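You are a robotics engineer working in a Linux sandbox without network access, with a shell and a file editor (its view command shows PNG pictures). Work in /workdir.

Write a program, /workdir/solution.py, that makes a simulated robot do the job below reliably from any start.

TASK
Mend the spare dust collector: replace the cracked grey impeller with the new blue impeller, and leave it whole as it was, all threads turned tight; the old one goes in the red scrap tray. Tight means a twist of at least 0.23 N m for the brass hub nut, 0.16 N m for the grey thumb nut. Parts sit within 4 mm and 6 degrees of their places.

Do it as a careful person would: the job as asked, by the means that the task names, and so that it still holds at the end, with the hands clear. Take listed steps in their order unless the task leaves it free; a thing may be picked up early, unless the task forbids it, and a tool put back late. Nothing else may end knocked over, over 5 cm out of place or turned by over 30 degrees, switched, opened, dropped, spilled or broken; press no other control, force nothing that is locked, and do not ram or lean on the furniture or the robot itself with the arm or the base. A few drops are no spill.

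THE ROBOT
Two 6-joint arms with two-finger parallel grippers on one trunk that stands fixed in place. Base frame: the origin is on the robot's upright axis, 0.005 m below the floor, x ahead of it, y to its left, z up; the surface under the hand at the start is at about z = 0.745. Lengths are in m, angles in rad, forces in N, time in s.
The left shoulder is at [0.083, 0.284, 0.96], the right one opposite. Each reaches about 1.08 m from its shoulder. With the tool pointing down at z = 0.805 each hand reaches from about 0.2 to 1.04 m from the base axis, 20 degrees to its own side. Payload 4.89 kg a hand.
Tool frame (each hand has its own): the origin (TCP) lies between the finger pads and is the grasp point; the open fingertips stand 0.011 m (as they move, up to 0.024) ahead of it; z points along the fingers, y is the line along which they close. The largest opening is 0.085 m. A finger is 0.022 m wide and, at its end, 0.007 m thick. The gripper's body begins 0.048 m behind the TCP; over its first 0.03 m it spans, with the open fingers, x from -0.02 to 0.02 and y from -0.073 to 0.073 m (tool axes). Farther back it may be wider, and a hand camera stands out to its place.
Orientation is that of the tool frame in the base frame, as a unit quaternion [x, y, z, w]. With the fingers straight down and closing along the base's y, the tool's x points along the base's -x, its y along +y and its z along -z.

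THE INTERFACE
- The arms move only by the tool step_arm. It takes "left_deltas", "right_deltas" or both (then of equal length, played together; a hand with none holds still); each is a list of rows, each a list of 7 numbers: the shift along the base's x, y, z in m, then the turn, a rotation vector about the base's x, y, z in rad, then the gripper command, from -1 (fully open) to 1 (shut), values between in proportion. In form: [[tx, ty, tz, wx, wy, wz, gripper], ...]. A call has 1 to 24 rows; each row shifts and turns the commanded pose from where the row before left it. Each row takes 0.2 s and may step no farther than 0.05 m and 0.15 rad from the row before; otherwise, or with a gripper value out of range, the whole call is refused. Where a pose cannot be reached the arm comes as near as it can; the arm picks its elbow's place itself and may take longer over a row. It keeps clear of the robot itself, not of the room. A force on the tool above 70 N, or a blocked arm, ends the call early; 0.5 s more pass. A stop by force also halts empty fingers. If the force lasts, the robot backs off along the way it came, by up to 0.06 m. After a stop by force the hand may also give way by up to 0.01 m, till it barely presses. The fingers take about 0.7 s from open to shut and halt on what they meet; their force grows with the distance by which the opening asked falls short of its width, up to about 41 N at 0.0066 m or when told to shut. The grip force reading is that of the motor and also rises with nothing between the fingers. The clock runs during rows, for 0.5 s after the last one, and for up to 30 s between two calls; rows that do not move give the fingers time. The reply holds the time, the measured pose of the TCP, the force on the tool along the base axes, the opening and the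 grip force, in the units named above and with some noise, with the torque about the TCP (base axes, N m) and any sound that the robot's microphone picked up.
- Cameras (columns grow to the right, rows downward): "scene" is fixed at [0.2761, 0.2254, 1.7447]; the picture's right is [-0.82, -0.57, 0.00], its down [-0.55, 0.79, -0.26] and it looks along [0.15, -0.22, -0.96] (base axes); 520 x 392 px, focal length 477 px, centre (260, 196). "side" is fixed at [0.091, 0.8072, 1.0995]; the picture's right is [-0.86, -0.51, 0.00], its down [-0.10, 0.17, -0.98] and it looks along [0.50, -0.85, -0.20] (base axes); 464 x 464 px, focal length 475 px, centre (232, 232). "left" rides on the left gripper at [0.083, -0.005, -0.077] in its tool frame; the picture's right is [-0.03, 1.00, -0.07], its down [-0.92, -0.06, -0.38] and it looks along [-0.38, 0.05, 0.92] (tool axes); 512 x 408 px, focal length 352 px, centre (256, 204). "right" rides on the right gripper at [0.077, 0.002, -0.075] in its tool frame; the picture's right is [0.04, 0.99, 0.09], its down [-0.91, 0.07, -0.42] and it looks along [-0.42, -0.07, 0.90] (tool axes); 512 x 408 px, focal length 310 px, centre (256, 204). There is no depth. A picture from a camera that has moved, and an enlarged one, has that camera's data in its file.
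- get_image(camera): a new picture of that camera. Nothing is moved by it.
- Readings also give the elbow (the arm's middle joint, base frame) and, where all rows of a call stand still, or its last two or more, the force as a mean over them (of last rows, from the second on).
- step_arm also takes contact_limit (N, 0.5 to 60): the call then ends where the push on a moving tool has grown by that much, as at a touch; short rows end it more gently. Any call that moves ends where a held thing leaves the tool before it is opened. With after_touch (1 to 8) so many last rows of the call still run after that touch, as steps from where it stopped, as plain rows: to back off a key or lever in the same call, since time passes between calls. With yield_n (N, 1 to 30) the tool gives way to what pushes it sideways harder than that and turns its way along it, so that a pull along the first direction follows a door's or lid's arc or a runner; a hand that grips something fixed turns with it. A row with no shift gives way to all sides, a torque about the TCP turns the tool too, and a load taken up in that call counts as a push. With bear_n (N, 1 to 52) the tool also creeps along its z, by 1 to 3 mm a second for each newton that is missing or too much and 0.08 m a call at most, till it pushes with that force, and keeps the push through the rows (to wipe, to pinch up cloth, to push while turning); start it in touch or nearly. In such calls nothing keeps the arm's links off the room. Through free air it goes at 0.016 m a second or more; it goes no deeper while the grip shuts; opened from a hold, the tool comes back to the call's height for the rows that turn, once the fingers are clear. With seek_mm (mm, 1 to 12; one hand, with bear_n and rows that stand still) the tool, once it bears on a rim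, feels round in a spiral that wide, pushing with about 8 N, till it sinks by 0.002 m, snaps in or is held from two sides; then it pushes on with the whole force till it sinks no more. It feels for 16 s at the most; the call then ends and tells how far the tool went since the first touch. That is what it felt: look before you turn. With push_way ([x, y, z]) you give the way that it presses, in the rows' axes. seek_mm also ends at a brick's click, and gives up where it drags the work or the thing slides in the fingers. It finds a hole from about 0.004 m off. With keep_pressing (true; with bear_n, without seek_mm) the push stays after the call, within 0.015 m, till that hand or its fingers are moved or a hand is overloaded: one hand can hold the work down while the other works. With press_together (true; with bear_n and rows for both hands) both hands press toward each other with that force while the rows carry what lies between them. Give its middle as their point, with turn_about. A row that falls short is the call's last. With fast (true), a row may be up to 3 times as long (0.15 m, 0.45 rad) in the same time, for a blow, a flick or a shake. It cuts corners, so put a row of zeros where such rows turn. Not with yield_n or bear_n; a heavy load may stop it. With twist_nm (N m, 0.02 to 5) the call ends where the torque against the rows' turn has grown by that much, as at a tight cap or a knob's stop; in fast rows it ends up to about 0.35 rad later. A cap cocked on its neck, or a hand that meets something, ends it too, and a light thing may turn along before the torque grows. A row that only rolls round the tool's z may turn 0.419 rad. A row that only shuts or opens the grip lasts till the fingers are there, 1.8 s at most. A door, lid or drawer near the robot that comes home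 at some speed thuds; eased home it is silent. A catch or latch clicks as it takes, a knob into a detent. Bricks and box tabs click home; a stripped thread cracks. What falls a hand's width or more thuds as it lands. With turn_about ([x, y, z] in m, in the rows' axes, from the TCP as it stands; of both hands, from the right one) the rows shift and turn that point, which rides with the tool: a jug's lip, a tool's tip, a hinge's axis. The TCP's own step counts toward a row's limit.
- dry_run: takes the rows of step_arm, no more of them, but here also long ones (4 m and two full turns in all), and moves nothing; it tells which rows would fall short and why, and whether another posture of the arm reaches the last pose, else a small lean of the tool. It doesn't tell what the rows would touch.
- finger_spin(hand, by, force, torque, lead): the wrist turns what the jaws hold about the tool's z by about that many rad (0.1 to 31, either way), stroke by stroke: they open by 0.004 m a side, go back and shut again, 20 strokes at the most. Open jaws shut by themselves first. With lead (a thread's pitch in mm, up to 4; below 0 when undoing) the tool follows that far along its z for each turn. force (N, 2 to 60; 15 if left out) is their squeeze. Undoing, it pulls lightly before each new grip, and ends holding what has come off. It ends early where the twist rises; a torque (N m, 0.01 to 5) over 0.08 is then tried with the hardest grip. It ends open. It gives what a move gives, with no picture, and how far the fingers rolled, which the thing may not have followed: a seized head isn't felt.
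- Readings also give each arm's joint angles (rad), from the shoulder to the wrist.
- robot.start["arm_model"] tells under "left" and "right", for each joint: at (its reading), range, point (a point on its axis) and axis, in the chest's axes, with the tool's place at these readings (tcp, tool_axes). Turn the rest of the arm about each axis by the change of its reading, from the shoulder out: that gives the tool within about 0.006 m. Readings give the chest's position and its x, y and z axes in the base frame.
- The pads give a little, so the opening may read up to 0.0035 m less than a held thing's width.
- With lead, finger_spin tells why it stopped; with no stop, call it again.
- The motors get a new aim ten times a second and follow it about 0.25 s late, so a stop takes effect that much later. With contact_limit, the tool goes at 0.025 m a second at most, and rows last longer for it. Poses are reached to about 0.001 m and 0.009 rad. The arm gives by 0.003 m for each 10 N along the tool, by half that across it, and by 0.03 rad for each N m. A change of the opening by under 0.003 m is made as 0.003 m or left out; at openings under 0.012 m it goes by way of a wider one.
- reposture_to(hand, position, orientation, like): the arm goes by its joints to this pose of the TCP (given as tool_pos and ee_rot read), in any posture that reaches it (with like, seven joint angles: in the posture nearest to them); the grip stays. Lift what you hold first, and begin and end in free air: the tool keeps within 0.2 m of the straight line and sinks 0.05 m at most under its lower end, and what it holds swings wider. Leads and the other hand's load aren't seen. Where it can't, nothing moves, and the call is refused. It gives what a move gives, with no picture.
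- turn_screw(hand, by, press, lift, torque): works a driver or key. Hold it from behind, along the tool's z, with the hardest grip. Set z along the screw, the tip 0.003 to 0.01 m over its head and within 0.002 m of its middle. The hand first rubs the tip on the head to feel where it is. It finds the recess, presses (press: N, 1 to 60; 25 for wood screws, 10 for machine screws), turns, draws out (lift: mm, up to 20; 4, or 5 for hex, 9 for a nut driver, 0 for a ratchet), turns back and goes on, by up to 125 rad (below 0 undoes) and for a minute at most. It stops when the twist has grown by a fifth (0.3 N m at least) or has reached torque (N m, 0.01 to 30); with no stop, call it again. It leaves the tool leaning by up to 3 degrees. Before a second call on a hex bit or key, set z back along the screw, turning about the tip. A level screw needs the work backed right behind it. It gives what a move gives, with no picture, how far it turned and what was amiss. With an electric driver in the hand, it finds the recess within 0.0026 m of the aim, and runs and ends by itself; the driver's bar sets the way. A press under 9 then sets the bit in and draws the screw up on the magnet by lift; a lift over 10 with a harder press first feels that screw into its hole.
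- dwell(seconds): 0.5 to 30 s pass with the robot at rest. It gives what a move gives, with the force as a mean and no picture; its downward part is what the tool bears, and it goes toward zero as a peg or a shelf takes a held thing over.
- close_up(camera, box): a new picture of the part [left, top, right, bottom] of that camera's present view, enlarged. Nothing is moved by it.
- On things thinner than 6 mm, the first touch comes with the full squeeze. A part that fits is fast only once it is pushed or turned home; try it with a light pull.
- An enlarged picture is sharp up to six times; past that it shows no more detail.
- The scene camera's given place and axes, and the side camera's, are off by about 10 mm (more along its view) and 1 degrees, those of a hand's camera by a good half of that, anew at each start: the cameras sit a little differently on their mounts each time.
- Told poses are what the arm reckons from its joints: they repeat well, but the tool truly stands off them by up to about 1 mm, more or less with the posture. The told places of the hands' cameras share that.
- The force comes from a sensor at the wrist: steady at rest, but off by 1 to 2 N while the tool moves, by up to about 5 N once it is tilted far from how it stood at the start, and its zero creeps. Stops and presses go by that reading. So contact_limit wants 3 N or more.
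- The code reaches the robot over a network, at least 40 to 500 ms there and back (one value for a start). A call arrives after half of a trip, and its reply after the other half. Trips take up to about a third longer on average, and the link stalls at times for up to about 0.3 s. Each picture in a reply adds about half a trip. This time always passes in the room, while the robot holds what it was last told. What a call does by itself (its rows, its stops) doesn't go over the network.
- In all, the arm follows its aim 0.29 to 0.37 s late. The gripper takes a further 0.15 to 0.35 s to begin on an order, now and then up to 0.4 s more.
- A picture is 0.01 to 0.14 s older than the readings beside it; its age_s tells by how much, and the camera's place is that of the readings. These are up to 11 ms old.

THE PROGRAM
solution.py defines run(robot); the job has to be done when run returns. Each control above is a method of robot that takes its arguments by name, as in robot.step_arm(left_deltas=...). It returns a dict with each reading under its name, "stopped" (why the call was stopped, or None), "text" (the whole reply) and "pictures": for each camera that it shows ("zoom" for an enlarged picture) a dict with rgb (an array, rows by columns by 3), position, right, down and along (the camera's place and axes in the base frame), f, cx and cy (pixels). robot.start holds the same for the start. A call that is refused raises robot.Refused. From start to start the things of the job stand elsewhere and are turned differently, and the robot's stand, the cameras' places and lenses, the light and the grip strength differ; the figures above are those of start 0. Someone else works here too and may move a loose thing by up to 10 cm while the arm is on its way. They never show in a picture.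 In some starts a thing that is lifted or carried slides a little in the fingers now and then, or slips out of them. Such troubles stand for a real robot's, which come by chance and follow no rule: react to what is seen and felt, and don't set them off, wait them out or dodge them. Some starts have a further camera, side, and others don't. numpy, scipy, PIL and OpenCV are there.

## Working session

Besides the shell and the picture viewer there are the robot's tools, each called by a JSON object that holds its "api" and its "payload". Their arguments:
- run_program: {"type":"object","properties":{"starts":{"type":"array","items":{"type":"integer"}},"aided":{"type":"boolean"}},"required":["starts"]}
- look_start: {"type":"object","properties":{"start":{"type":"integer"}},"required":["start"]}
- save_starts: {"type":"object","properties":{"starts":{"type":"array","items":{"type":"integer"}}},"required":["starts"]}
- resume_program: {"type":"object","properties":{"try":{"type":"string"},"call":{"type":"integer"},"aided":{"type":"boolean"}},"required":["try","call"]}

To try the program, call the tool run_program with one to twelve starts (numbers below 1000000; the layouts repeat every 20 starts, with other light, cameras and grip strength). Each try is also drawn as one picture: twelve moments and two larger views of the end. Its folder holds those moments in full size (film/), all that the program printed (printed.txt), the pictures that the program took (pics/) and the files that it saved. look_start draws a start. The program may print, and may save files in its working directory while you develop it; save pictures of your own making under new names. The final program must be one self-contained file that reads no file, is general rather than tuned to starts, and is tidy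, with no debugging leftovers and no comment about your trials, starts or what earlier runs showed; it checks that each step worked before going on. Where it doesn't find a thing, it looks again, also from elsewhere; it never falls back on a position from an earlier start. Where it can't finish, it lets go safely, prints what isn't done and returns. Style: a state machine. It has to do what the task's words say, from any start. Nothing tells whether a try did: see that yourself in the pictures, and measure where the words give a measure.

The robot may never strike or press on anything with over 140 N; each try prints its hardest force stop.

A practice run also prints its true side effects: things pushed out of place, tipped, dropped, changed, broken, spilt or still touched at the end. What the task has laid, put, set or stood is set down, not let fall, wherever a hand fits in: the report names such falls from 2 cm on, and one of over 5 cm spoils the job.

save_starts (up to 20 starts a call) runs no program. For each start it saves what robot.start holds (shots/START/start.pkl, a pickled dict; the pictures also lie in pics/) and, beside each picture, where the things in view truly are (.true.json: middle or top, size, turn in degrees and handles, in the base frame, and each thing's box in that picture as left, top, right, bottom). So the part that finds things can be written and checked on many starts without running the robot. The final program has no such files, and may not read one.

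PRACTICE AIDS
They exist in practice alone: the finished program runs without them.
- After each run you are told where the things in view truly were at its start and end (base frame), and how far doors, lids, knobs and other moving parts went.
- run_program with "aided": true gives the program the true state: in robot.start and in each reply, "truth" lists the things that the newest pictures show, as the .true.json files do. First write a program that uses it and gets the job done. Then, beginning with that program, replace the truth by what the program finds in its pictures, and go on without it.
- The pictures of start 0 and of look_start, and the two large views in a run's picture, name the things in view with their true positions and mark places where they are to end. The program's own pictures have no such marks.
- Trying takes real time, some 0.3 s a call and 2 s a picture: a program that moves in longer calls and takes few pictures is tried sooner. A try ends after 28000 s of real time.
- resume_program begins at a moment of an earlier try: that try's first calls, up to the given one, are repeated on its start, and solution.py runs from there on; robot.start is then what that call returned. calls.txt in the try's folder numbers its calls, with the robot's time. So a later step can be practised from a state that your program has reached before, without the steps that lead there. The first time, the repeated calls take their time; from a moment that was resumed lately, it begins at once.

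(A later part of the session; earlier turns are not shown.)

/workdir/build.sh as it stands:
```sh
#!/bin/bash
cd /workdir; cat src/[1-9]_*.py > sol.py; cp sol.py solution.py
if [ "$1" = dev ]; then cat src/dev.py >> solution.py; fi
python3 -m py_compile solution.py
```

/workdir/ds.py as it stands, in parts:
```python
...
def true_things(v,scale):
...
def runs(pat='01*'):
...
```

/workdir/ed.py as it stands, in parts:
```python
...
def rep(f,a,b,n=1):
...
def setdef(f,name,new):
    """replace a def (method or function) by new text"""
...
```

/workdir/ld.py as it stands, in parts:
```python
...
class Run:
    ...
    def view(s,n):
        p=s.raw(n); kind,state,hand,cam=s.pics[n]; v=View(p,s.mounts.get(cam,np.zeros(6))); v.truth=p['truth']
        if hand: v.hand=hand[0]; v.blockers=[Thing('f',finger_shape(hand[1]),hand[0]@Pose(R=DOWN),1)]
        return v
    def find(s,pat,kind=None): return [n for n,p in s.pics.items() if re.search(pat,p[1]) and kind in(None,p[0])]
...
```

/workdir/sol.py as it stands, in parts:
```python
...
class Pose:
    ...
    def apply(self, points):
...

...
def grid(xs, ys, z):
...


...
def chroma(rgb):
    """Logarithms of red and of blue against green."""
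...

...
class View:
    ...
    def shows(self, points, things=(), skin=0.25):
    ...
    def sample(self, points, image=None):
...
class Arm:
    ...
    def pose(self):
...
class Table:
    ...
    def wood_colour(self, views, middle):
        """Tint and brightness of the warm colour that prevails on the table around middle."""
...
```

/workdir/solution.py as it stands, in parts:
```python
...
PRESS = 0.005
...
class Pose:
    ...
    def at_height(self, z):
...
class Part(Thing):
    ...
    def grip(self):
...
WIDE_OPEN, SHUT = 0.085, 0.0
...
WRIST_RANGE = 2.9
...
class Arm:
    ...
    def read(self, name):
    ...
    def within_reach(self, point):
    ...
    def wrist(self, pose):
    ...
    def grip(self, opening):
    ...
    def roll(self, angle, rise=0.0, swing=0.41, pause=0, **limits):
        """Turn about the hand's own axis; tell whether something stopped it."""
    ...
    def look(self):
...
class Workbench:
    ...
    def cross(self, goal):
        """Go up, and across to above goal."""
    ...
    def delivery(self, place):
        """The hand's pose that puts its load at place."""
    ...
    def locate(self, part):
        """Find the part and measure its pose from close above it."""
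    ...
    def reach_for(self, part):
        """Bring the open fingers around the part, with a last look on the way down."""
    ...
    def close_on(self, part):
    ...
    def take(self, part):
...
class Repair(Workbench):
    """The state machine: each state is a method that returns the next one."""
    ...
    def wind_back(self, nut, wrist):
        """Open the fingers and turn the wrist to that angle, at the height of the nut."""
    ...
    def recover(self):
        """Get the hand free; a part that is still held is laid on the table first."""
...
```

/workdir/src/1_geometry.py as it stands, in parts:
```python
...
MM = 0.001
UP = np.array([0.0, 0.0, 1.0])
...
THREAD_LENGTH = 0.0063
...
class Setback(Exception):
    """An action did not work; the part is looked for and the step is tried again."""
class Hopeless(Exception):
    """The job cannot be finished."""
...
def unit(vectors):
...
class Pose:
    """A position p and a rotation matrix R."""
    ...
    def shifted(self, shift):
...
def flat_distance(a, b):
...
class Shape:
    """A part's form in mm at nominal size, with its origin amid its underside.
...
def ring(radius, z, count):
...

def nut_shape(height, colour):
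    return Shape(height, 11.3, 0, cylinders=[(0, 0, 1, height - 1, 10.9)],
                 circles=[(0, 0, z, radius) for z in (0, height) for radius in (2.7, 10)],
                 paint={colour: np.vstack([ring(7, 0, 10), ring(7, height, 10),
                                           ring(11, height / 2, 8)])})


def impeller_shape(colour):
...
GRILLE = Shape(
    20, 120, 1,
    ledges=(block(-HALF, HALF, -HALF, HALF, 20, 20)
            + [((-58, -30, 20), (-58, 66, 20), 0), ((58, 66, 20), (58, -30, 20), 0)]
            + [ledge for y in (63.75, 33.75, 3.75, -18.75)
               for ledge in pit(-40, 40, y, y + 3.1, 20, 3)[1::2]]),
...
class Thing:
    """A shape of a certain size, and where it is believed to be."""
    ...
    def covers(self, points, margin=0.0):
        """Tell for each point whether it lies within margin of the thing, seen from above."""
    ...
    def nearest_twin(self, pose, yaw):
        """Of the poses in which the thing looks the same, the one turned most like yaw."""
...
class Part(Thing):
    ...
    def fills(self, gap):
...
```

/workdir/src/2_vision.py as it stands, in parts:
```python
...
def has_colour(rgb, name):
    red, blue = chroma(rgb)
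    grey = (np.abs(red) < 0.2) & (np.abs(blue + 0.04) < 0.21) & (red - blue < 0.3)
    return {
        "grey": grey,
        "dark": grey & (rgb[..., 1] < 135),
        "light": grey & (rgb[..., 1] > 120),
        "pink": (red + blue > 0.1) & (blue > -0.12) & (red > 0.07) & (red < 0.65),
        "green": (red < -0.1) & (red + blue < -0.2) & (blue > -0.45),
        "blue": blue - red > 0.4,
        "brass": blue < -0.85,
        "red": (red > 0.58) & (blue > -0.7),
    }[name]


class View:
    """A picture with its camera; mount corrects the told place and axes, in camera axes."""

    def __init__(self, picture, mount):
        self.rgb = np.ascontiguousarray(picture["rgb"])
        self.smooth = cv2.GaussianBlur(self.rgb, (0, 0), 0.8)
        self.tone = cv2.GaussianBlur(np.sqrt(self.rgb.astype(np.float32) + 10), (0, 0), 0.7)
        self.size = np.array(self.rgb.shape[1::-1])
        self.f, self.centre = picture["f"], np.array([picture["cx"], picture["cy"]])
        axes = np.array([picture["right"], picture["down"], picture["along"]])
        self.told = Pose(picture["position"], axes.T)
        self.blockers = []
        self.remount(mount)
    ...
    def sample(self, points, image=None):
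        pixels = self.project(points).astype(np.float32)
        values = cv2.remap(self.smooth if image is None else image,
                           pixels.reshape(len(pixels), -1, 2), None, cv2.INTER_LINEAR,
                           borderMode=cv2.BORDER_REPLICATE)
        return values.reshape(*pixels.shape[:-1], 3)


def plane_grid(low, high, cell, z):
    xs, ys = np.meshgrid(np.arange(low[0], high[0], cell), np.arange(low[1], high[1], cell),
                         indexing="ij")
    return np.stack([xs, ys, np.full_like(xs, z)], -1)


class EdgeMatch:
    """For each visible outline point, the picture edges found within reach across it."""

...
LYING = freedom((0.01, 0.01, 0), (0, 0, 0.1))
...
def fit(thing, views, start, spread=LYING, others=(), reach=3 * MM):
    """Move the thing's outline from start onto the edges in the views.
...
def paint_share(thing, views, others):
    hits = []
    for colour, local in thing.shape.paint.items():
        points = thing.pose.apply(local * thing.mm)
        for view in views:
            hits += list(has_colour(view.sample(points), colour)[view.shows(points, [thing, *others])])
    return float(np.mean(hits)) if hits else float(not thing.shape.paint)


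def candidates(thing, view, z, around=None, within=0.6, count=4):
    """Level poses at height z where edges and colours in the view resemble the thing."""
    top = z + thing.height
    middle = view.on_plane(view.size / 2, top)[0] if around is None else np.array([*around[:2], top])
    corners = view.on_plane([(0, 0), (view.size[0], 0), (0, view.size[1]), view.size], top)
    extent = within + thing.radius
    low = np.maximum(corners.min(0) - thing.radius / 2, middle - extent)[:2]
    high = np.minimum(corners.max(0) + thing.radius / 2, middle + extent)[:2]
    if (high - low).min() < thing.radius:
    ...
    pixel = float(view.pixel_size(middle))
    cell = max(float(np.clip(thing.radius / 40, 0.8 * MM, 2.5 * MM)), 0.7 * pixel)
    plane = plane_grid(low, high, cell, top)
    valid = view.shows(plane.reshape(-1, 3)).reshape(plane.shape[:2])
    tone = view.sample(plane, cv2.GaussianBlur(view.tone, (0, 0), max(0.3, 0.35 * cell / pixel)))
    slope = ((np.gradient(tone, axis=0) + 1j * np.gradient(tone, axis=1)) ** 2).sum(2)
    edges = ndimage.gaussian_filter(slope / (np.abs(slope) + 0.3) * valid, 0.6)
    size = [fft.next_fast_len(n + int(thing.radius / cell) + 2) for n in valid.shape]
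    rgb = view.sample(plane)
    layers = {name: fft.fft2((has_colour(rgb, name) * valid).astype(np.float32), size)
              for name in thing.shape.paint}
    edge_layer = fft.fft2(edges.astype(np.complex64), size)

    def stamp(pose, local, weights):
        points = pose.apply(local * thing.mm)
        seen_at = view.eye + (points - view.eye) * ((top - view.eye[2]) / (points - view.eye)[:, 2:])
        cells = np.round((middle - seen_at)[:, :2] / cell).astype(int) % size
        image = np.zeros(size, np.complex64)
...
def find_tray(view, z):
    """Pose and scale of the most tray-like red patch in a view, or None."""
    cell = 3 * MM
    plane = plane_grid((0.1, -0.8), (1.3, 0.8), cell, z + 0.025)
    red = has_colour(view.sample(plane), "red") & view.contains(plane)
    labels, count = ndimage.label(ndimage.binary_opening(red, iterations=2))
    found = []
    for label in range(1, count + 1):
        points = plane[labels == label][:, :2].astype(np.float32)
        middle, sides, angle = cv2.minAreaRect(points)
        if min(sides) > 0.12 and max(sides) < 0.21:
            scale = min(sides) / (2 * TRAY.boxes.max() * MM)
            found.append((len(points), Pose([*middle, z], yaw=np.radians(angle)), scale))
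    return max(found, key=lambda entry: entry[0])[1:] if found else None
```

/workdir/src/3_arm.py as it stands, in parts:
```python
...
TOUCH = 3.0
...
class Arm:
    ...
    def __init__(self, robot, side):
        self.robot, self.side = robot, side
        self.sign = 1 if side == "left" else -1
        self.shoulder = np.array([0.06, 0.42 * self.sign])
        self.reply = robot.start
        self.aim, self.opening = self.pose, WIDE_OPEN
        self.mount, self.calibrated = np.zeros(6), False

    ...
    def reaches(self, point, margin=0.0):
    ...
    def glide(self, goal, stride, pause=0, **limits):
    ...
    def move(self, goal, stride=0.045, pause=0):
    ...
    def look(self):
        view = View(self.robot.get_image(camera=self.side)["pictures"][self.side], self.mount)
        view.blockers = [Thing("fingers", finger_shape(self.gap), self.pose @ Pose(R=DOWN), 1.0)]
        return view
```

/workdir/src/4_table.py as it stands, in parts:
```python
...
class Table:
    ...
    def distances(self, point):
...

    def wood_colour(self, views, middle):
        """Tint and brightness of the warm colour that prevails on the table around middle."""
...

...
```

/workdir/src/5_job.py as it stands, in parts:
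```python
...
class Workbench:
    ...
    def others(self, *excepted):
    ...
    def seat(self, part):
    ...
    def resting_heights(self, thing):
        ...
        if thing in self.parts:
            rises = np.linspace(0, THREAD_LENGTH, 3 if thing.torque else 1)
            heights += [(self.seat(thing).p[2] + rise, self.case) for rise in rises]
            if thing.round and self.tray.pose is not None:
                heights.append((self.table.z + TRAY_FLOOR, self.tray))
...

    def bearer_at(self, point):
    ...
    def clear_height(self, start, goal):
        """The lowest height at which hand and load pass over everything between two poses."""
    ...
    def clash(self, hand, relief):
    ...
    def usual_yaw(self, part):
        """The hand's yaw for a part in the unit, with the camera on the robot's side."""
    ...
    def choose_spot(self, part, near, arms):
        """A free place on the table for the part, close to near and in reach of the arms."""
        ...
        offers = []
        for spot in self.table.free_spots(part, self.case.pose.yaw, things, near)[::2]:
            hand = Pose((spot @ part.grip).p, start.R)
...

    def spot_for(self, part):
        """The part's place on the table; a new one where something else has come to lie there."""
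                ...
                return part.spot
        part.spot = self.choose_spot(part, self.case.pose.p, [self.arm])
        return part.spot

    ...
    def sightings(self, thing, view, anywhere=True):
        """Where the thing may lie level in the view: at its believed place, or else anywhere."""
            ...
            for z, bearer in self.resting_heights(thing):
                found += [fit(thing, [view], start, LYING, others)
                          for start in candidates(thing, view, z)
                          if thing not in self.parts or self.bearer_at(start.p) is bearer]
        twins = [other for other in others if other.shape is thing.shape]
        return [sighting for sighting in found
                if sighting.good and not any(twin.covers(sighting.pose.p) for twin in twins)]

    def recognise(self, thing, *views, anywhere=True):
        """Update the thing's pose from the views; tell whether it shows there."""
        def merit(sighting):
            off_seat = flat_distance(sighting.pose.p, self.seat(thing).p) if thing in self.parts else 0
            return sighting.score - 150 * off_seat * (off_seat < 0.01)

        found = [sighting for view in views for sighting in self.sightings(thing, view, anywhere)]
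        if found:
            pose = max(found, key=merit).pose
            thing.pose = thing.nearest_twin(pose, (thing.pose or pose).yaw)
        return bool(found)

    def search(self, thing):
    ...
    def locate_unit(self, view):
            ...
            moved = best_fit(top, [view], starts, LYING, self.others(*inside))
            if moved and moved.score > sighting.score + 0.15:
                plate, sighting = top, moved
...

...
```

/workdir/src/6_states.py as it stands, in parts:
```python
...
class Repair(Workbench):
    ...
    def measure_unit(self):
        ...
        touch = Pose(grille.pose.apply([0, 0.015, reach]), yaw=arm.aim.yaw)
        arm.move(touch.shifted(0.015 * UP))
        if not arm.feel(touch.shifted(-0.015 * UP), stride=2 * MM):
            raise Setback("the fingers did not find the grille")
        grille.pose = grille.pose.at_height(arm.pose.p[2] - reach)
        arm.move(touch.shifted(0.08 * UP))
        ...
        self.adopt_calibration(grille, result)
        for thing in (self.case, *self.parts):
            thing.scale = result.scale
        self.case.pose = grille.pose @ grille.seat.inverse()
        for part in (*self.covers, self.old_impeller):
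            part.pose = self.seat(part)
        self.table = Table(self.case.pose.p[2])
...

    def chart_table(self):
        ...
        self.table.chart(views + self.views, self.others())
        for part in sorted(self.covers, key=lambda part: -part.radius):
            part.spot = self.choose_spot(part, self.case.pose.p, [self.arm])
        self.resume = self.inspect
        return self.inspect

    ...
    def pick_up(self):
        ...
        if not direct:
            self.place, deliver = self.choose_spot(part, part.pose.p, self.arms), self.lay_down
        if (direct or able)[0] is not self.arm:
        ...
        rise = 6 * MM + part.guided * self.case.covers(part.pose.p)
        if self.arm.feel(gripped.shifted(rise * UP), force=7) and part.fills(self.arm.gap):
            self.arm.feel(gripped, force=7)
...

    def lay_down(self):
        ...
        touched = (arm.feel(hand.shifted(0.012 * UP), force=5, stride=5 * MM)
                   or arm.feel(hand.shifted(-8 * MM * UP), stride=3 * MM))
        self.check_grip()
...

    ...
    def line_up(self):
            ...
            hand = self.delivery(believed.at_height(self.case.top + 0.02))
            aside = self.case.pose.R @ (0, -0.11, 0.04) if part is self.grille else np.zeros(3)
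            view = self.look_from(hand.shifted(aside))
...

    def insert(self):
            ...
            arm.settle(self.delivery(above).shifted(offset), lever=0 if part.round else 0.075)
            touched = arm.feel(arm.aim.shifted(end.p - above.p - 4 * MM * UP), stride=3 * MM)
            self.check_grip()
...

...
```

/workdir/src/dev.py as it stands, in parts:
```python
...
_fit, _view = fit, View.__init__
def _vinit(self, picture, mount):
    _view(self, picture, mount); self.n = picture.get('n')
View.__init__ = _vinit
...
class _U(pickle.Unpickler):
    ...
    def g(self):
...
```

```bash
cd /workdir
cat t13.py t14.py res.py | head -90
```

```text
from ds import *
for r in runs():
    sc=r.job(0).case.scale; acc={}
    for n in r.find('inspect','left')[:40]:
        v=r.view(n); ts=true_things(v,sc)
        for t in ts:
            for c,l in t.shape.paint.items():
                P=t.pose.apply(l*t.mm); ok=v.shows(P,ts)
                if 'nut' in t.name: ok&=l[:,2]>10
                if ok.sum()>=6: acc.setdefault(t.name.split()[-2][:4]+':'+c,[]).append(v.sample(P)[ok])
    o=[]
    for k,a in sorted(acc.items()):
        a=np.vstack(a); R,B=chroma(a); o.append('%s %5.2f %5.2f %3d %.1f'%(k[:4],np.median(R),np.median(B),np.median(a[:,1]),has_colour(a,k[k.index(':')+1:]).mean()))
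    print(r.d[-2:],'|'.join(o))
from ds import *
import pickle
def mk(h,col,r,top,extra):
    return Shape(h,11.3,0,cylinders=[(0,0,1,h-top,r)],circles=[(0,0,z,q) for z in (0,h) for q in extra],paint={col:np.vstack([ring(6.5,0,12),ring(6.5,h,12)])})
V={'a':(10.9,1,(2.7,10)),'b':(10.8,.7,(2.7,)),'c':(10.8,.7,(2.7,2.7))}
rows=[]
for r in runs():
    job=r.job(0); sc=job.case.scale
    g=job.grille; P=g.pose.apply(np.array(grid((-72,72),(-70,-40,40,70),20))*g.mm); a=np.vstack([r.view(n).sample(P) for n in r.find('measure','left')[-6:-3]])
    print(r.d[-2:],np.median(chroma(a),1).round(2),end=' ')
    for n in (r.find('inspect.*nut','left')[:9]+r.find('chart','left')[:1]+r.find('inspect fit (fan|blue)','left')[:2]):
        v=r.view(n); ts=true_things(v,sc)
        for t in ts:
            if 'nut' not in t.name or not v.shows(t.pose.apply(ring(.012,.013,8)),[o for o in ts if o is not t]).all(): continue
            starts=[(1,t.pose)]
            if 'thumb' in t.name and n%2: starts+=[(0,c) for z in (job.table.z,t.pose.p[2]) for c in candidates(t,v,z,count=5) if not any('nut' in o.name and np.linalg.norm(v.project(o.pose.p)-v.project(c.p))*v.pixel_size(c.p)<.012 for o in ts)]
            for lab,p in starts:
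                o=[lab,'thumb' in t.name,float(v.pixel_size(p.p))*1e3]
                for k,a in V.items():
                    u=Thing('',mk(t.shape.height,'grey',*a),None,sc); s=fit(u,[v],p,LYING,[x for x in ts if x is not t]); o.append(s.support*min(1,s.share/.25))
                face=v.sample(s.pose.apply(ring(6.5,t.shape.height,16)*u.mm)).astype(float).mean(1); bore=v.sample(s.pose.apply(ring(1.3,t.shape.height,6)*u.mm)).astype(float).mean(1)
                rows.append(o+[face.std()/face.mean(),bore.mean()/face.mean(),int(r.d[-2:]),n])
a=np.array(rows,float); pickle.dump(a,open('nuts.pkl','wb')); print()
for nm,m in (('thumb near',(a[:,0]==1)&(a[:,1]==1)&(a[:,2]<.9)),('thumb far',(a[:,0]==1)&(a[:,1]==1)&(a[:,2]>=.9)),('hub',(a[:,0]==1)&(a[:,1]==0)),('neg',(a[:,0]==0)&(a[:,4]>.3))):
    print(nm,m.sum()); print(np.percentile(a[m,3:8],[0,5,50,95,100],axis=0).T.round(2))
"""per-edge residuals of a shape: lateral (outward +) and height error, pooled over symmetric edges"""
from ld import *
def residuals(thing,groups,spread=LYING):
    rows={}
    for views,pose,others,scale in groups:
        thing.scale=scale
        s=fit(thing,views,pose,spread,others); print([v.n for v in views],S(s),((s.pose.p-pose.p)*1e3).round(1))
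        t=th(thing,s)
        for v in views:
            m=EdgeMatch(v,t,others,2*MM)
            if not m.count: continue
            k=np.argmax(m.trust*np.exp(-.5*(m.offsets*m.pixel_size[:,None]/1.5e-3)**2),1); i=np.arange(m.count)
            off=m.offsets[i,k]; ok=m.trust[i,k]>.4
            for j in i[ok]:
                p=m.local[j]; key=None
                for a,b,drop in t.shape.ledges:
                    for dz in {0,drop}:
                        d=unit(b-a); q=p+dz*UP-a
                        if np.linalg.norm(q-d*(q@d))<.01 and 0<q@d<np.linalg.norm(b-a):
                            out=np.array([d[1],-d[0],0]); key=('x' if abs(out[0])>.9 else 'y' if abs(out[1])>.9 else 'd',round(float(out@p),1),round(p[2],1))
                for x,y,z,rr in t.shape.circles:
                    q=p-(x,y,z)
                    if abs(q[2])<.01 and abs(np.hypot(*q[:2])-rr)<.01: out=unit(q); key=('c',rr,z)
                if key is None: continue
                J=[((v.project(t.pose.apply((p+.1*e)*t.mm))-m.pixels[j])@m.across[j])/.1 for e in (out,UP)]
                w=m.pixel_size[j]/m.noise[j]
                rows.setdefault(key,[]).append((J[0]*w,J[1]*w,off[j]*w))
    for key,a in sorted(rows.items()):
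        a=np.array(a)
        if len(a)<10: continue
        o=optimize.least_squares(lambda x:np.r_[a[:,:2]@x-a[:,2],x/2],[0,0],loss='cauchy'); c=np.sqrt(np.diag(np.linalg.inv(o.jac.T@o.jac+1e-6*np.eye(2))))
        print('  ',key,len(a),'out %.2f up %.2f'%tuple(o.x),'+-',c.round(2),'mad %.2f'%np.median(abs(o.fun)))
def grp(r,name,ns,at=None):
    job=r.job((at or max(ns))+1); t=getattr(job,name) if hasattr(job,name) else job.thumb_nuts[int(name)]
    return t,([r.view(n) for n in ns],t.pose,job.others(t),t.scale)
```

```bash
cd /workdir && cat > t16.py <<'E'
from ds import *
for r in runs():
    job=r.job(0); g=job.grille; P=g.pose.apply(np.array(grid((-72,72),(-70,-40,40,70),20))*g.mm)
    vs=[r.view(n) for n in r.find('measure','left')[-6:]]
    a=np.vstack([v.sample(P)[v.shows(P,[g])] for v in vs]); c=np.median(chroma(a[a.max(1)<245]),1)
    ov=[r.view(n) for n in r.find('chart','left')[:6]]
    t,b=job.table.wood_colour(ov,job.case.pose.p)
    acc={}
    for n in r.find('inspect','left')[:30]:
        v=r.view(n); ts=true_things(v,job.case.scale)
        for th_ in ts:
            for col,l in th_.shape.paint.items():
                Q=th_.pose.apply(l*th_.mm); ok=v.shows(Q,ts)
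                if 'nut' in th_.name: ok&=l[:,2]>10
                if ok.sum()>=6: acc.setdefault(th_.name.split()[-2][:4],[]).append(v.sample(Q)[ok])
    o=[]
    for k,x in sorted(acc.items()):
        x=np.vstack(x); R,B=np.median(chroma(x),1)-c; o.append('%s %.2f %.2f %d'%(k,R,B,np.median(x[:,1])))
    print(r.d[-2:],len(a),c.round(2),'wood %.2f %.2f'%(t.real-c[0],t.imag-c[1]),'|'.join(o).replace('0.','.'))
E
python3 t16.py
```

```text
40 48 [ 0.03 -0.05] wood 0.21 -0.33 blue -.48 .40 116|fan -.03 .05 71|filt -.20 -.08 167|padd .28 .14 156|thum -.02 .03 148
42 48 [0.08 0.02] wood 0.08 -0.41 
47 48 [ 0.06 -0.01] wood 0.17 -0.46 padd .36 .14 126|thum -.02 .04 117
53 43 [-0.06 -0.1 ] wood 0.19 -0.19 blue -.54 .41 94|coll .01 -.01 192|fan -.02 .05 59|filt -.20 -.07 157|grey .03 -.01 121|hub .26 -.91 100|padd .29 .12 131|thum -.02 .04 119
60 48 [ 0.1  -0.06] wood 0.18 -0.34 blue -.65 .45 117|coll -.02 .03 219|fan -.02 .03 73|filt -.24 -.09 197|grey .03 -.04 126|hub .21 -1.63 129|padd .27 .14 164|thum -.03 .03 139
62 48 [ 0.04 -0.01] wood 0.22 -0.11 blue -.59 .36 95|coll .00 -.00 203|fan -.02 .04 68|filt -.21 -.11 165|grey .02 -.02 106|hub .27 -1.03 100|padd .31 .16 138|thum -.02 .03 132
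63 48 [-0.01 -0.06] wood 0.12 -0.43 blue -.59 .48 114|coll -.01 .01 237|fan -.02 .05 72|filt -.22 -.10 169|grey .02 -.03 123|hub .20 -1.21 133|padd .32 .15 149|thum -.02 .04 144
65 46 [-0.04 -0.03] wood 0.28 -0.13 padd .30 .14 131|thum -.02 .02 127
66 48 [ 0.06 -0.01] wood 0.25 -0.22 blue -.42 .44 104|coll -.00 .00 198|fan -.02 .05 67|filt -.21 -.08 169|grey .01 -.02 124|hub .22 -.97 108|padd .30 .13 150|thum -.02 .04 125
68 48 [0.08 0.  ] wood 0.20 -0.29 blue -.50 .44 113|coll -.01 .00 212|fan -.02 .04 65|filt -.20 -.10 164|grey .01 -.04 120|hub .22 -.77 115|padd .29 .14 152|thum -.02 .03 143
69 48 [ 0.04 -0.04] wood 0.10 -0.48 blue -.47 .40 113|coll -.00 -.00 222|fan -.01 .06 75|filt -.21 -.08 163|grey .02 -.02 134|hub .20 -1.10 120|padd .26 .08 172|thum -.01 .04 153
70 44 [0.05 0.  ] wood 0.14 -0.32 blue -.47 .44 94|coll -.00 .00 212|fan -.02 .04 68|filt -.22 -.08 161|grey .01 -.02 116|hub .22 -.94 109|padd .30 .14 146|thum -.02 .04 135Traceback (most recent call last):
  File "/workdir/t16.py", line 7, in <module>
    t,b=job.table.wood_colour(ov,job.case.pose.p)
                                 ^^^^^^^^^^^^^^^
AttributeError: 'NoneType' object has no attribute 'p'
```

```bash
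cd /workdir && grep -m1 -B14 "did not come to rest" runs/011_start63/log.txt | grep -v "^    fit" | sed -E "s/ step l / /; s/, /,/g; s/ T \[[^]]*\]//" | cut -c1-330
```

```text
STATE pick_up take off grille t=374 call=165 cpu=29
  #166 376 n3 d[0.2,0.0,-70.5] w0.00  [0.4366,0.1736,0.9068] y48.4 t0.3 F [-0.1,0.0,-0.2] g 0.0491 0.0 
  #167 pic left
  #168 378 n1 d[0.2,-0.1,-28.5] w-0.00  [0.4364,0.1734,0.8784] y48.4 t0.4 F [-0.1,-0.2,0.3] g 0.0491 0.0 
  #169 380 n6 d[0.0,0.0,-21.5] w0.00 {'contact_limit': 3.0} [0.4361,0.1734,0.8571] y48.4 t0.3 F [-0.2,-0.1,0.1] g 0.0491 0.0 
  #170 382 n1 d[0.0,0.0,0.0] w0.00  [0.4362,0.1734,0.8573] y48.3 t0.3 F [-2.1,-0.1,2.8] g 0.0283 90.5 
  #171 385 n9 d[0.0,0.0,35.8] w0.00 {'contact_limit': 7} [0.4365,0.1735,0.8932] y48.4 t0.4 F [0.1,-0.2,-1.8] g 0.0283 90.2 
STATE lay_down take off grille t=385 call=171 cpu=29
  #172 386 n1 d[0.0,0.0,9.1] w0.00  [0.4364,0.1736,0.9022] y48.4 t0.4 F [0.2,-0.2,-2.1] g 0.0283 90.7 
  #173 388 n5 d[-116.6,180.1,0.0] w0.00  [0.3199,0.3537,0.9016] y48.4 t0.4 F [0.1,0.2,-2.4] g 0.0283 90.6 
  #174 393 n22 d[0.0,0.0,-107.5] w-0.00 {'contact_limit': 5} [0.3204,0.3532,0.7944] y48.4 t0.4 F [0.1,0.1,-1.7] g 0.0283 91.0 
  #175 396 n7 d[0.0,0.0,-20.0] w-0.00 {'contact_limit': 3.0} [0.3201,0.3532,0.7835] y48.4 t0.4 F [0.0,0.0,-1.9] g 0.0283 90.8 
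Setback: the grille did not come to rest where it should
```

```bash
cd /workdir && cat > e1.py <<'E'
from ed import *
G,V,A,T,J,S='1_geometry.py','2_vision.py','3_arm.py','4_table.py','5_job.py','6_states.py'
setdef(G,'nut_shape','''
def nut_shape(height, colour):
    return Shape(height, 11.3, 0, cylinders=[(0, 0, 0.8, height - 0.7, 10.8)],
                 circles=2 * [(0, 0, 0, 2.7), (0, 0, height, 2.7)],
                 paint={colour: np.vstack([ring(6.5, 0, 12), ring(6.5, height, 12),
                                           ring(11, height / 2, 8)])})
''')
rep(V,'''    grey = (np.abs(red) < 0.2) & (np.abs(blue + 0.04) < 0.21) & (red - blue < 0.3)''','''    grey = (np.abs(red) < 0.18) & (np.abs(blue + 0.03) < 0.2) & (red - blue < 0.28)''')
rep(V,'''(red < -0.1) & (red + blue < -0.2) & (blue > -0.45)''','''(red < -0.1) & (red + blue < -0.15) & (blue > -0.45)''')
rep(V,'''blue < -0.85''','''blue < -0.55''')
rep(V,'''    """A picture with its camera; mount corrects the told place and axes, in camera axes."""

    def __init__(self, picture, mount):
        self.rgb = np.ascontiguousarray(picture["rgb"])''','''    """A picture with its camera.

    mount corrects the told place and axes, in camera axes; gains correct the colour cast.
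    """

    def __init__(self, picture, mount, gains=1.0):
        self.rgb, self.gains = np.ascontiguousarray(picture["rgb"]), gains''')
rep(V,'''        return values.reshape(*pixels.shape[:-1], 3)
''','''        return values.reshape(*pixels.shape[:-1], 3)

    def painted(self, points, colour):
        return has_colour(self.sample(points) * self.gains, colour)


def white_balance(views, points):
    """The gains that make these points look neutral."""
    rgb = np.vstack([view.sample(points)[view.shows(points)] for view in views]) + 1.0
    return np.median(rgb[:, 1:2] / rgb, 0)
''')
rep(V,'''has_colour(view.sample(points), colour)[view.shows''','''view.painted(points, colour)[view.shows''')
rep(V,'''    rgb = view.sample(plane)
    layers = {name: fft.fft2((has_colour(rgb, name) * valid)''','''    layers = {name: fft.fft2((view.painted(plane, name) * valid)''')
rep(V,'''has_colour(view.sample(plane), "red")''','''view.painted(plane, "red")''')
rep(V,'''def candidates(''','''def shows_bore(nut, pose, view):
    """Tell whether a plain face with a darker middle shows where the nut would be."""
    face, bore = (view.sample(pose.apply(ring(radius, nut.shape.height, 16) * nut.mm)).mean(1)
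                  for radius in (6.5, 1.3))
    return face.std() < 0.09 * face.mean() and bore.mean() < 0.88 * face.mean()


def candidates(''')
rep(A,'''self.mount, self.calibrated = np.zeros(6), False''','''self.mount, self.gains, self.calibrated = np.zeros(6), 1.0, False''')
rep(A,'''        view = View(self.robot.get_image(camera=self.side)["pictures"][self.side], self.mount)
''','''        picture = self.robot.get_image(camera=self.side)["pictures"][self.side]
        view = View(picture, self.mount, self.gains)
''')
setdef(A,'feel','''
    def feel(self, goal, force=TOUCH, stride=4 * MM):
        """Go slowly toward goal; tell whether the hand met something."""
        start, way = self.pose.p, goal.p - self.aim.p
        met = (self.glide(goal, stride, contact_limit=force)
               or (start + way - self.pose.p) @ unit(way) > 3.5 * MM)
        if met:
            self.aim = self.pose
        return met
''')
rep('dev.py','''def _vinit(self, picture, mount):
    _view(self, picture, mount)''','''def _vinit(self, picture, *a):
    _view(self, picture, *a)''')
rep(S,'''        arm.move(touch.shifted(0.015 * UP))
        if not arm.feel(touch.shifted(-0.015 * UP), stride=2 * MM):
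            raise Setback("the fingers did not find the grille")
''','''        arm.move(touch.shifted(0.045 * UP))
        arm.feel(touch.shifted(-0.045 * UP), stride=2.5 * MM)
        arm.move(arm.aim.shifted(8 * MM * UP))
        if not arm.feel(arm.aim.shifted(-0.02 * UP), stride=2 * MM):
            raise Setback("the fingers did not find the grille")
''')
rep(S,'''        for thing in (self.case, *self.parts):
            thing.scale = result.scale
''','''        for thing in (self.case, *self.parts):
            thing.scale = result.scale
        steel = np.array(grid((-72, 72), (-70, -40, 40, 70), GRILLE.height)) * grille.mm
        arm.gains = white_balance(self.views, grille.pose.apply(steel))
''')
rep(S,'''self.case.pose.R @ (0, -0.11, 0.04)''','''self.case.pose.R @ (0, 0.11, 0.04)''')
rep(S,'''        if self.arm.feel(gripped.shifted(rise * UP), force=7) and part.fills(self.arm.gap):''','''        if all(self.arm.feel(gripped.shifted(rise * UP), force=7) for _ in range(3)):''')
rep(S,'''arm.feel(hand.shifted(-8 * MM * UP), stride=3 * MM))''','''arm.feel(hand.shifted(-0.012 * UP), stride=2 * MM))''')
rep(S,'''arm.feel(arm.aim.shifted(end.p - above.p - 4 * MM * UP), stride=3 * MM)''','''arm.feel(arm.aim.shifted(end.p - above.p - 9 * MM * UP), stride=2.4 * MM)''')
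E
python3 e1.py && sed -i 's/v=View(p,s.mounts.get(cam,np.zeros(6)))/v=View(p,s.mounts.get(cam,np.zeros(6)),s.gains.get(cam,1.0))/; s/^        s.mounts=\(.*\)$/        s.mounts=\1\n        s.gains={a.side:getattr(a,"gains",1.0) for a in s.job(99999).arms} if s.cks else {}/' ld.py && ./build.sh dev && cat > t17.py <<'E'
from ld import *
r=Run('011_start75'); j=r.job(0)
print(j.case.pose.p,j.tray.pose.p,j.new_impeller.pose.p,[(p.name,p.spot.p[:2]) for p in j.covers])
for p in j.covers: p.spot=None
j.old_impeller.spot=j.choose_spot(j.old_impeller,j.tray.pose.p,j.arms); print(j.old_impeller.spot.p)
for part in sorted(j.covers, key=lambda part: -part.radius):
    part.spot = j.choose_spot(part, j.case.pose.p, [j.arm]); print(part.name,part.spot.p)
E
python3 t17.py; python3 tmap.py - 011_start75
```

```text
[0.8331 0.1661 0.7372] [ 0.904  -0.1295  0.7372] [ 0.7421 -0.1564  0.7372] [('first thumb nut', array([0.7, 0.1])), ('second thumb nut', array([ 0.77, -0.01])), ('grille', array([0.77, 0.37])), ('filter', array([0.75, 0.67])), ('fan guard', array([0.93, 0.54])), ('hub nut', array([0.94, 0.35]))]Traceback (most recent call last):
  File "/workdir/t17.py", line 5, in <module>
    j.old_impeller.spot=j.choose_spot(j.old_impeller,j.tray.pose.p,j.arms); print(j.old_impeller.spot.p)
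                        ~~~~~~~~~~~~~^^^^^^^^^^^^^^^^^^^^^^^^^^^^^^^^^^^^^
  File "/workdir/solution_dev", line 1065, in choose_spot
ld.Hopeless: there is no room on the table for the cracked impeller
```

View /workdir/v/m.png

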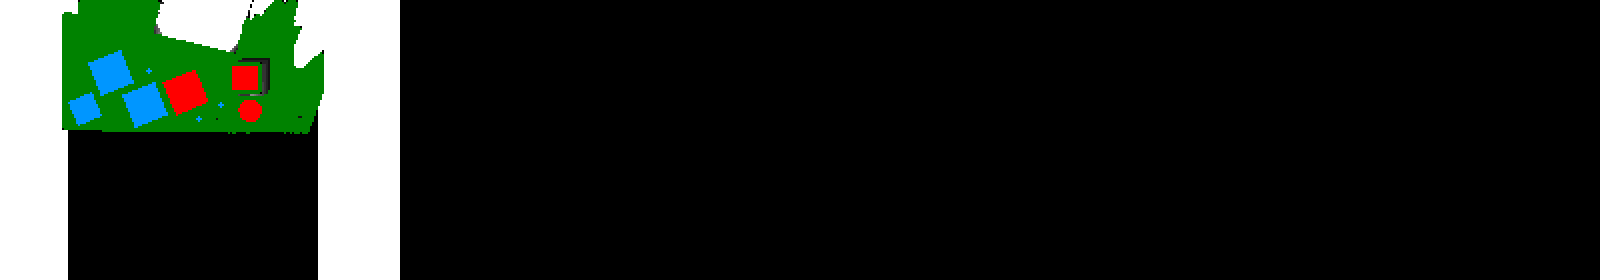

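```bash
cd /workdir && cat > e2.py <<'E'
from ed import *
G,V,A,T,J,S='1_geometry.py','2_vision.py','3_arm.py','4_table.py','5_job.py','6_states.py'
setdef(T,'free_spots','''
    def free_spots(self, part, yaw, things, margin):
        """Places where the part can lie on bare table, that far from the things."""
        free = ndimage.binary_erosion(self.bare)
        for thing in things:
            free &= ~thing.covers(self.cells, margin / 2)
        patch = plane_grid((-0.17, -0.17), (0.175, 0.175), self.CELL, 0)
        footprint = Thing(part.name, part.shape, Pose(yaw=yaw), part.scale).covers(
            patch, margin / 2 + max(0.028 - part.radius, 0))
        return [Pose(point, yaw=yaw) for point in self.cells[ndimage.binary_erosion(free, footprint)]]
''')
setdef(J,'choose_spot','''
    def choose_spot(self, part, arms):
        """A free place on the table for the part, close to the unit and in reach of the arms."""
        things = self.others(part) + [Thing(other.name, other.shape, other.spot, other.scale)
                                      for other in self.parts if other.spot and other is not part]
        relief = self.table.relief(things)
        start = Pose(self.case.pose.p, yaw=self.usual_yaw(part))
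        for margin in (0.035, 0.022, 0.012):
            offers = []
            for spot in self.table.free_spots(part, self.case.pose.yaw, things, margin):
                hand = Pose((spot @ part.grip).p, start.R)
                if all(arm.reaches(hand.p, 0.02) for arm in arms):
                    cost = flat_distance(spot.p, start.p) + 10 * self.clash(hand, relief)
                    offers.append((cost, spot, hand))
            if offers:
                offers = sorted(offers, key=lambda offer: offer[0])[:400:10]
                return min(offers, key=lambda offer: offer[0] + 2 * self.clear_height(start, offer[2]))[1]
        raise Hopeless(f"there is no room on the table for the {part.name}")
''')
rep(J,'def spot_for(self, part):','def spot_for(self, part, arms=()):')
rep(J,'self.choose_spot(part, self.case.pose.p, [self.arm])','self.choose_spot(part, arms or [self.arm])')
rep(S,'''        for part in sorted(self.covers, key=lambda part: -part.radius):
            part.spot = self.choose_spot(part, self.case.pose.p, [self.arm])
''','''        if not self.arm.reaches(self.tray.pose.p, 0.03):
            self.spot_for(self.old_impeller, self.arms)
        for part in sorted(self.covers, key=lambda part: -part.radius):
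            self.spot_for(part)
''')
rep(S,'self.choose_spot(part, part.pose.p, self.arms), self.lay_down','self.spot_for(part, self.arms), self.lay_down')
rep(J,'''            rises = np.linspace(0, THREAD_LENGTH, 3 if thing.torque else 1)
            heights += [(self.seat(thing).p[2] + rise, self.case) for rise in rises]
''','''            seat_z = self.seat(thing).p[2]
            rise = np.clip(thing.pose.p[2] - seat_z, 0, THREAD_LENGTH) if thing.torque else 0
            heights.append((seat_z + rise, self.case))
''')
setdef(J,'recognise','''
    def recognise(self, thing, *views, anywhere=True):
        """Update the thing's pose from the views; tell whether it shows there."""
        def merit(sighting):
            return sighting.score - min(flat_distance(sighting.pose.p, (thing.pose or sighting.pose).p), 0.15)

        found = [sighting for view in views for sighting in self.sightings(thing, view, anywhere)]
        if found:
            pose = max(found, key=merit).pose
            thing.pose = thing.nearest_twin(pose, (thing.pose or pose).yaw)
        return bool(found)
''')
rep(J,'''                found += [fit(thing, [view], start, LYING, others)
                          for start in candidates(thing, view, z)
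                          if thing not in self.parts or self.bearer_at(start.p) is bearer]
''','''                strays = [fit(thing, [view], start, LYING, others)
                          for start in candidates(thing, view, z)
                          if thing not in self.parts or self.bearer_at(start.p) is bearer]
                found += [stray for stray in strays
                          if thing.shape.folds or shows_bore(thing, stray.pose, view)]
''')
rep(J,'''                if sighting.good and not any(twin.covers(sighting.pose.p) for twin in twins)]''','''                if sighting.good and self.table.is_open(sighting.pose.p)
                and not any(twin.covers(sighting.pose.p) for twin in twins)]''')
rep(T,'''    def wood_colour(''','''    def is_open(self, point):
        """Tell whether a part can lie there, as far as the table has been charted."""
        return not self.bare.any() or self.bare[self.distances(point) < 0.025].any()

    def wood_colour(''')
rep(J,'''            if moved and moved.score > sighting.score + 0.15:''','''            if moved and moved.score > max(sighting.score + 0.15, 0.68):''')
E
python3 e2.py && ./build.sh dev && sed -i 's/j.old_impeller,j.tray.pose.p,j.arms/j.old_impeller,j.arms/; s/part, j.case.pose.p, \[j.arm\]/part,[j.arm]/' t17.py && python3 t17.py && python3 -c "
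from ld import *
r=Run('011_start72'); n=r.find('.','left')[-1]; print([t for t in r.view(n).truth if 'grille' in t['name']])
print(r.log[[i for i,l in enumerate(r.log) if 'left_tool_pos' in l][0]-1:][:3])" | cut -c1-900
```

```text
[0.8331 0.1661 0.7372] [ 0.904  -0.1295  0.7372] [ 0.7421 -0.1564  0.7372] [('first thumb nut', array([0.7, 0.1])), ('second thumb nut', array([ 0.77, -0.01])), ('grille', array([0.77, 0.37])), ('filter', array([0.75, 0.67])), ('fan guard', array([0.93, 0.54])), ('hub nut', array([0.94, 0.35]))]
[ 0.79   -0.02    0.7372]
grille [0.79   0.38   0.7372]
fan guard [0.79   0.61   0.7372]
filter [0.94   0.48   0.7372]
first thumb nut [0.7    0.09   0.7372]
second thumb nut [0.69   0.15   0.7372]
hub nut [0.69   0.26   0.7372]
[{'name': 'padded grille', 'centre': [0.354, -0.129, 1.085], 'size': [0.169, 0.169, 0.039], 'yaw': 180.0, 'tilt': 1, 'foot_top_z': [1.064, 1.106]}]
['t: 760.3', 'left_tool_pos: [0.5377, 0.2242, 0.8128]', 'left_ee_rot: [0.944, -0.33, 0.001, 0.001]']
```

```bash
cd /workdir && cat > probe12.py <<'E'

# ---- probe: tightening variants, drops
import random
def angle_now(job, tag):
    o = job.robot.r.get_image(camera=job.arm.side); job.robot.n += 1
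    c = [x['yaw'] for x in o['truth'] if 'case' in x['name'] and 'centre' in x]
    u = [x['yaw'] for x in o['truth'] if 'nut' in x['name'] and 'goal' not in x['name'] and 'centre' in x and flat_distance(x['centre'], job.arm.pose.p) < .012]
    print('EX', tag, 'case', c, 'nut', [round((c[0] - y) % 360) for y in u] if c else None)
def tz(arm): return float(arm.read('ft_torque')[2])
def refind(job, nut):
    job.arm.grip(nut.opening); job.locate(nut); job.reach_for(nut)
def loosen(job, nut, a=1.3):
    arm = job.arm; refind(job, nut); job.wind_back(nut, 0.5); job.close_on(nut)
    arm.move(arm.aim.shifted(-PRESS * UP)); arm.roll(a, swing=0.1); arm.move(arm.aim.shifted(PRESS * UP)); arm.grip(nut.opening)
def steps(job, nut, zero, cap):
    arm = job.arm; tw = []; fz = []; extra = 0
    arm.move(arm.aim.shifted(-PRESS * UP))
    while len(tw) < cap and extra < 3:
        arm.roll(-0.06, -0.1 * MM); tw.append(tz(arm) - zero); fz.append(round(arm.read('ft_force')[2]))
        if extra or sum(tw[-6:]) / 6 > nut.torque + 0.1: extra += 1
    print('EX gf', arm.read('gripper_force'), 'tw', np.round(tw, 2).tolist(), 'fz', fz)
    arm.move(arm.aim.at_height(arm.pose.p[2] + MM))
def experiment(job, nut):
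    arm = job.arm; print('EX NUT', nut.name)
    refind(job, nut); angle_now(job, 'initial')
    loosen(job, nut, 0.6); refind(job, nut); job.wind_back(nut, 1.5); zero = tz(arm)
    arm.grip(nut.width * nut.mm - 2.5 * MM); arm.move(arm.aim.shifted(-3 * MM * UP)); after = 0
    for k in range(22):
        arm.roll(-0.07); t = [tz(arm) - zero]
        angle_now(job, 'cal gf %.0f T %.2f' % (arm.read('gripper_force'), t[0]))
        after += after > 0 or t[0] > 0.06
        if after > 7: break
    arm.move(arm.aim.at_height(arm.pose.p[2] + MM))
    cap = 16 if nut is job.hub_nut else 26
    for variant in 'ABCD':
        loosen(job, nut, 1.6); refind(job, nut); job.wind_back(nut, WRIST_RANGE); job.close_on(nut); arm.move(arm.aim.shifted(-2 * MM * UP))
        arm.roll(-4, -0.6 * MM, swing=0.125, twist_nm=0.1)
        job.wind_back(nut, min(arm.wrist(arm.aim) + 1.5, WRIST_RANGE)); zero = tz(arm)
        angle_now(job, variant + ' onset')
        if variant == 'A': job.close_on(nut); steps(job, nut, zero, cap)
        if variant == 'B': arm.grip(nut.width * nut.mm - 4 * MM); steps(job, nut, zero, cap)
        if variant == 'C':
            arm.reply = job.robot.finger_spin(hand=arm.side, by=2.0, force=25, torque=nut.torque + 0.12, lead=1.0); arm.aim = arm.pose; arm.opening = 0.03
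            print('EX', ' | '.join(l for l in arm.reply['text'].split('\n') if not l.startswith(('left_', 'right_', 'chest'))))
        if variant == 'D':
            job.close_on(nut); arm.move(arm.aim.shifted(-PRESS * UP)); y = arm.pose.yaw
            arm.roll(-0.6 if nut is job.hub_nut else -0.9, -1 * MM, swing=0.08)
            print('EX T %.2f fz %.0f' % (tz(arm) - zero, arm.read('ft_force')[2])); arm.move(arm.aim.at_height(arm.pose.p[2] + MM))
        arm.grip(nut.opening); angle_now(job, variant + ' end')
def drop(job, part, point, z):
    arm = job.arm
    hand = job.delivery(Pose([*point[:2], z], yaw=job.case.pose.yaw))
    hand = Pose(arm.within_reach(hand.p), hand.R)
    start = Pose(hand.p + 0.06 * unit((arm.aim.p - hand.p) * (1, 1, 0)), hand.R)
    job.cross(start); arm.move(start)
    arm.opening = part.opening + 0.015; arm.glide(hand, 0.015); job.load = None
    print('DROP', part.name, (arm.pose @ job.in_hand).p.tolist())
    p = (arm.pose @ job.in_hand).p; arm.grip(WIDE_OPEN); arm.move(arm.aim.at_height(job.table.z + 0.3))
    for dx, dy, h in ((0, 0, 0.3), (0, 0.07, 0.24), (0, -0.07, 0.24)):
        arm.move(Pose(arm.within_reach(np.array([p[0] + dx, p[1] + dy, job.table.z + h]))), pause=1); arm.look()
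    part.pose = None
def probe(job):
    rnd = random.Random(int(job.case.pose.p[0] * 1e5))
    def finish_step():
        n = len(job.steps); state = job.inspect
        while len(job.steps) == n:
            try: state = state()
            except Setback as e: print('Setback:', e); state = job.recover
    for k in range(6):
        if k in (0, 5):
            try: experiment(job, job.part)
            except Setback as e: print('Setback: in experiment', e); job.recover()
        finish_step()
    c, t = job.case.pose.p, job.tray.pose.p
    plates = [job.grille, job.filter, job.guard]; rnd.shuffle(plates)
    small = [job.hub_nut, job.new_impeller, job.old_impeller][::-1]
    for k, part in enumerate(small + plates + job.thumb_nuts):
        try:
            job.arm.grip(part.opening); job.locate(part); job.reach_for(part); job.close_on(part); job.take(part)
            job.arm.feel(job.arm.aim.shifted(0.04 * UP), force=9)
            way = unit((part.pose.p - c) * (1, 1, 0)) if k else unit((t - c) * (1, 1, 0))
            if k == 0: point = t - way * rnd.uniform(0.05, 0.11)
            elif k in (1, 2): point = c + way * rnd.uniform(0.03, 0.12)
            elif k == 3: point = c + way * rnd.uniform(0.06, 0.15)
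            elif k == 4: point = c + way * rnd.uniform(0.0, 0.1)
            elif k == 5: point = t + unit((c - t) * (1, 1, 0)) * 0.1 + (-0.06, 0, 0)
            else: point = c + way * rnd.uniform(0.05, 0.11)
            drop(job, part, point, job.case.top + (0.02 if k < 4 else 0.045))
        except Setback as e:
            print('Setback: in drop', e); job.load = None; job.arm.grip(WIDE_OPEN); job.arm.aim = job.arm.pose; job.arm.feel(job.arm.aim.shifted(0.05 * UP), force=9)
    job.steps = []
    return job.retreat
_chart = Repair.chart_table
def chart2(self):
    _chart(self); return probe(self)
Repair.chart_table = chart2
E
./build.sh dev && cat probe12.py >> solution.py && python3 -m py_compile solution.py
```

```text
(no output)
```

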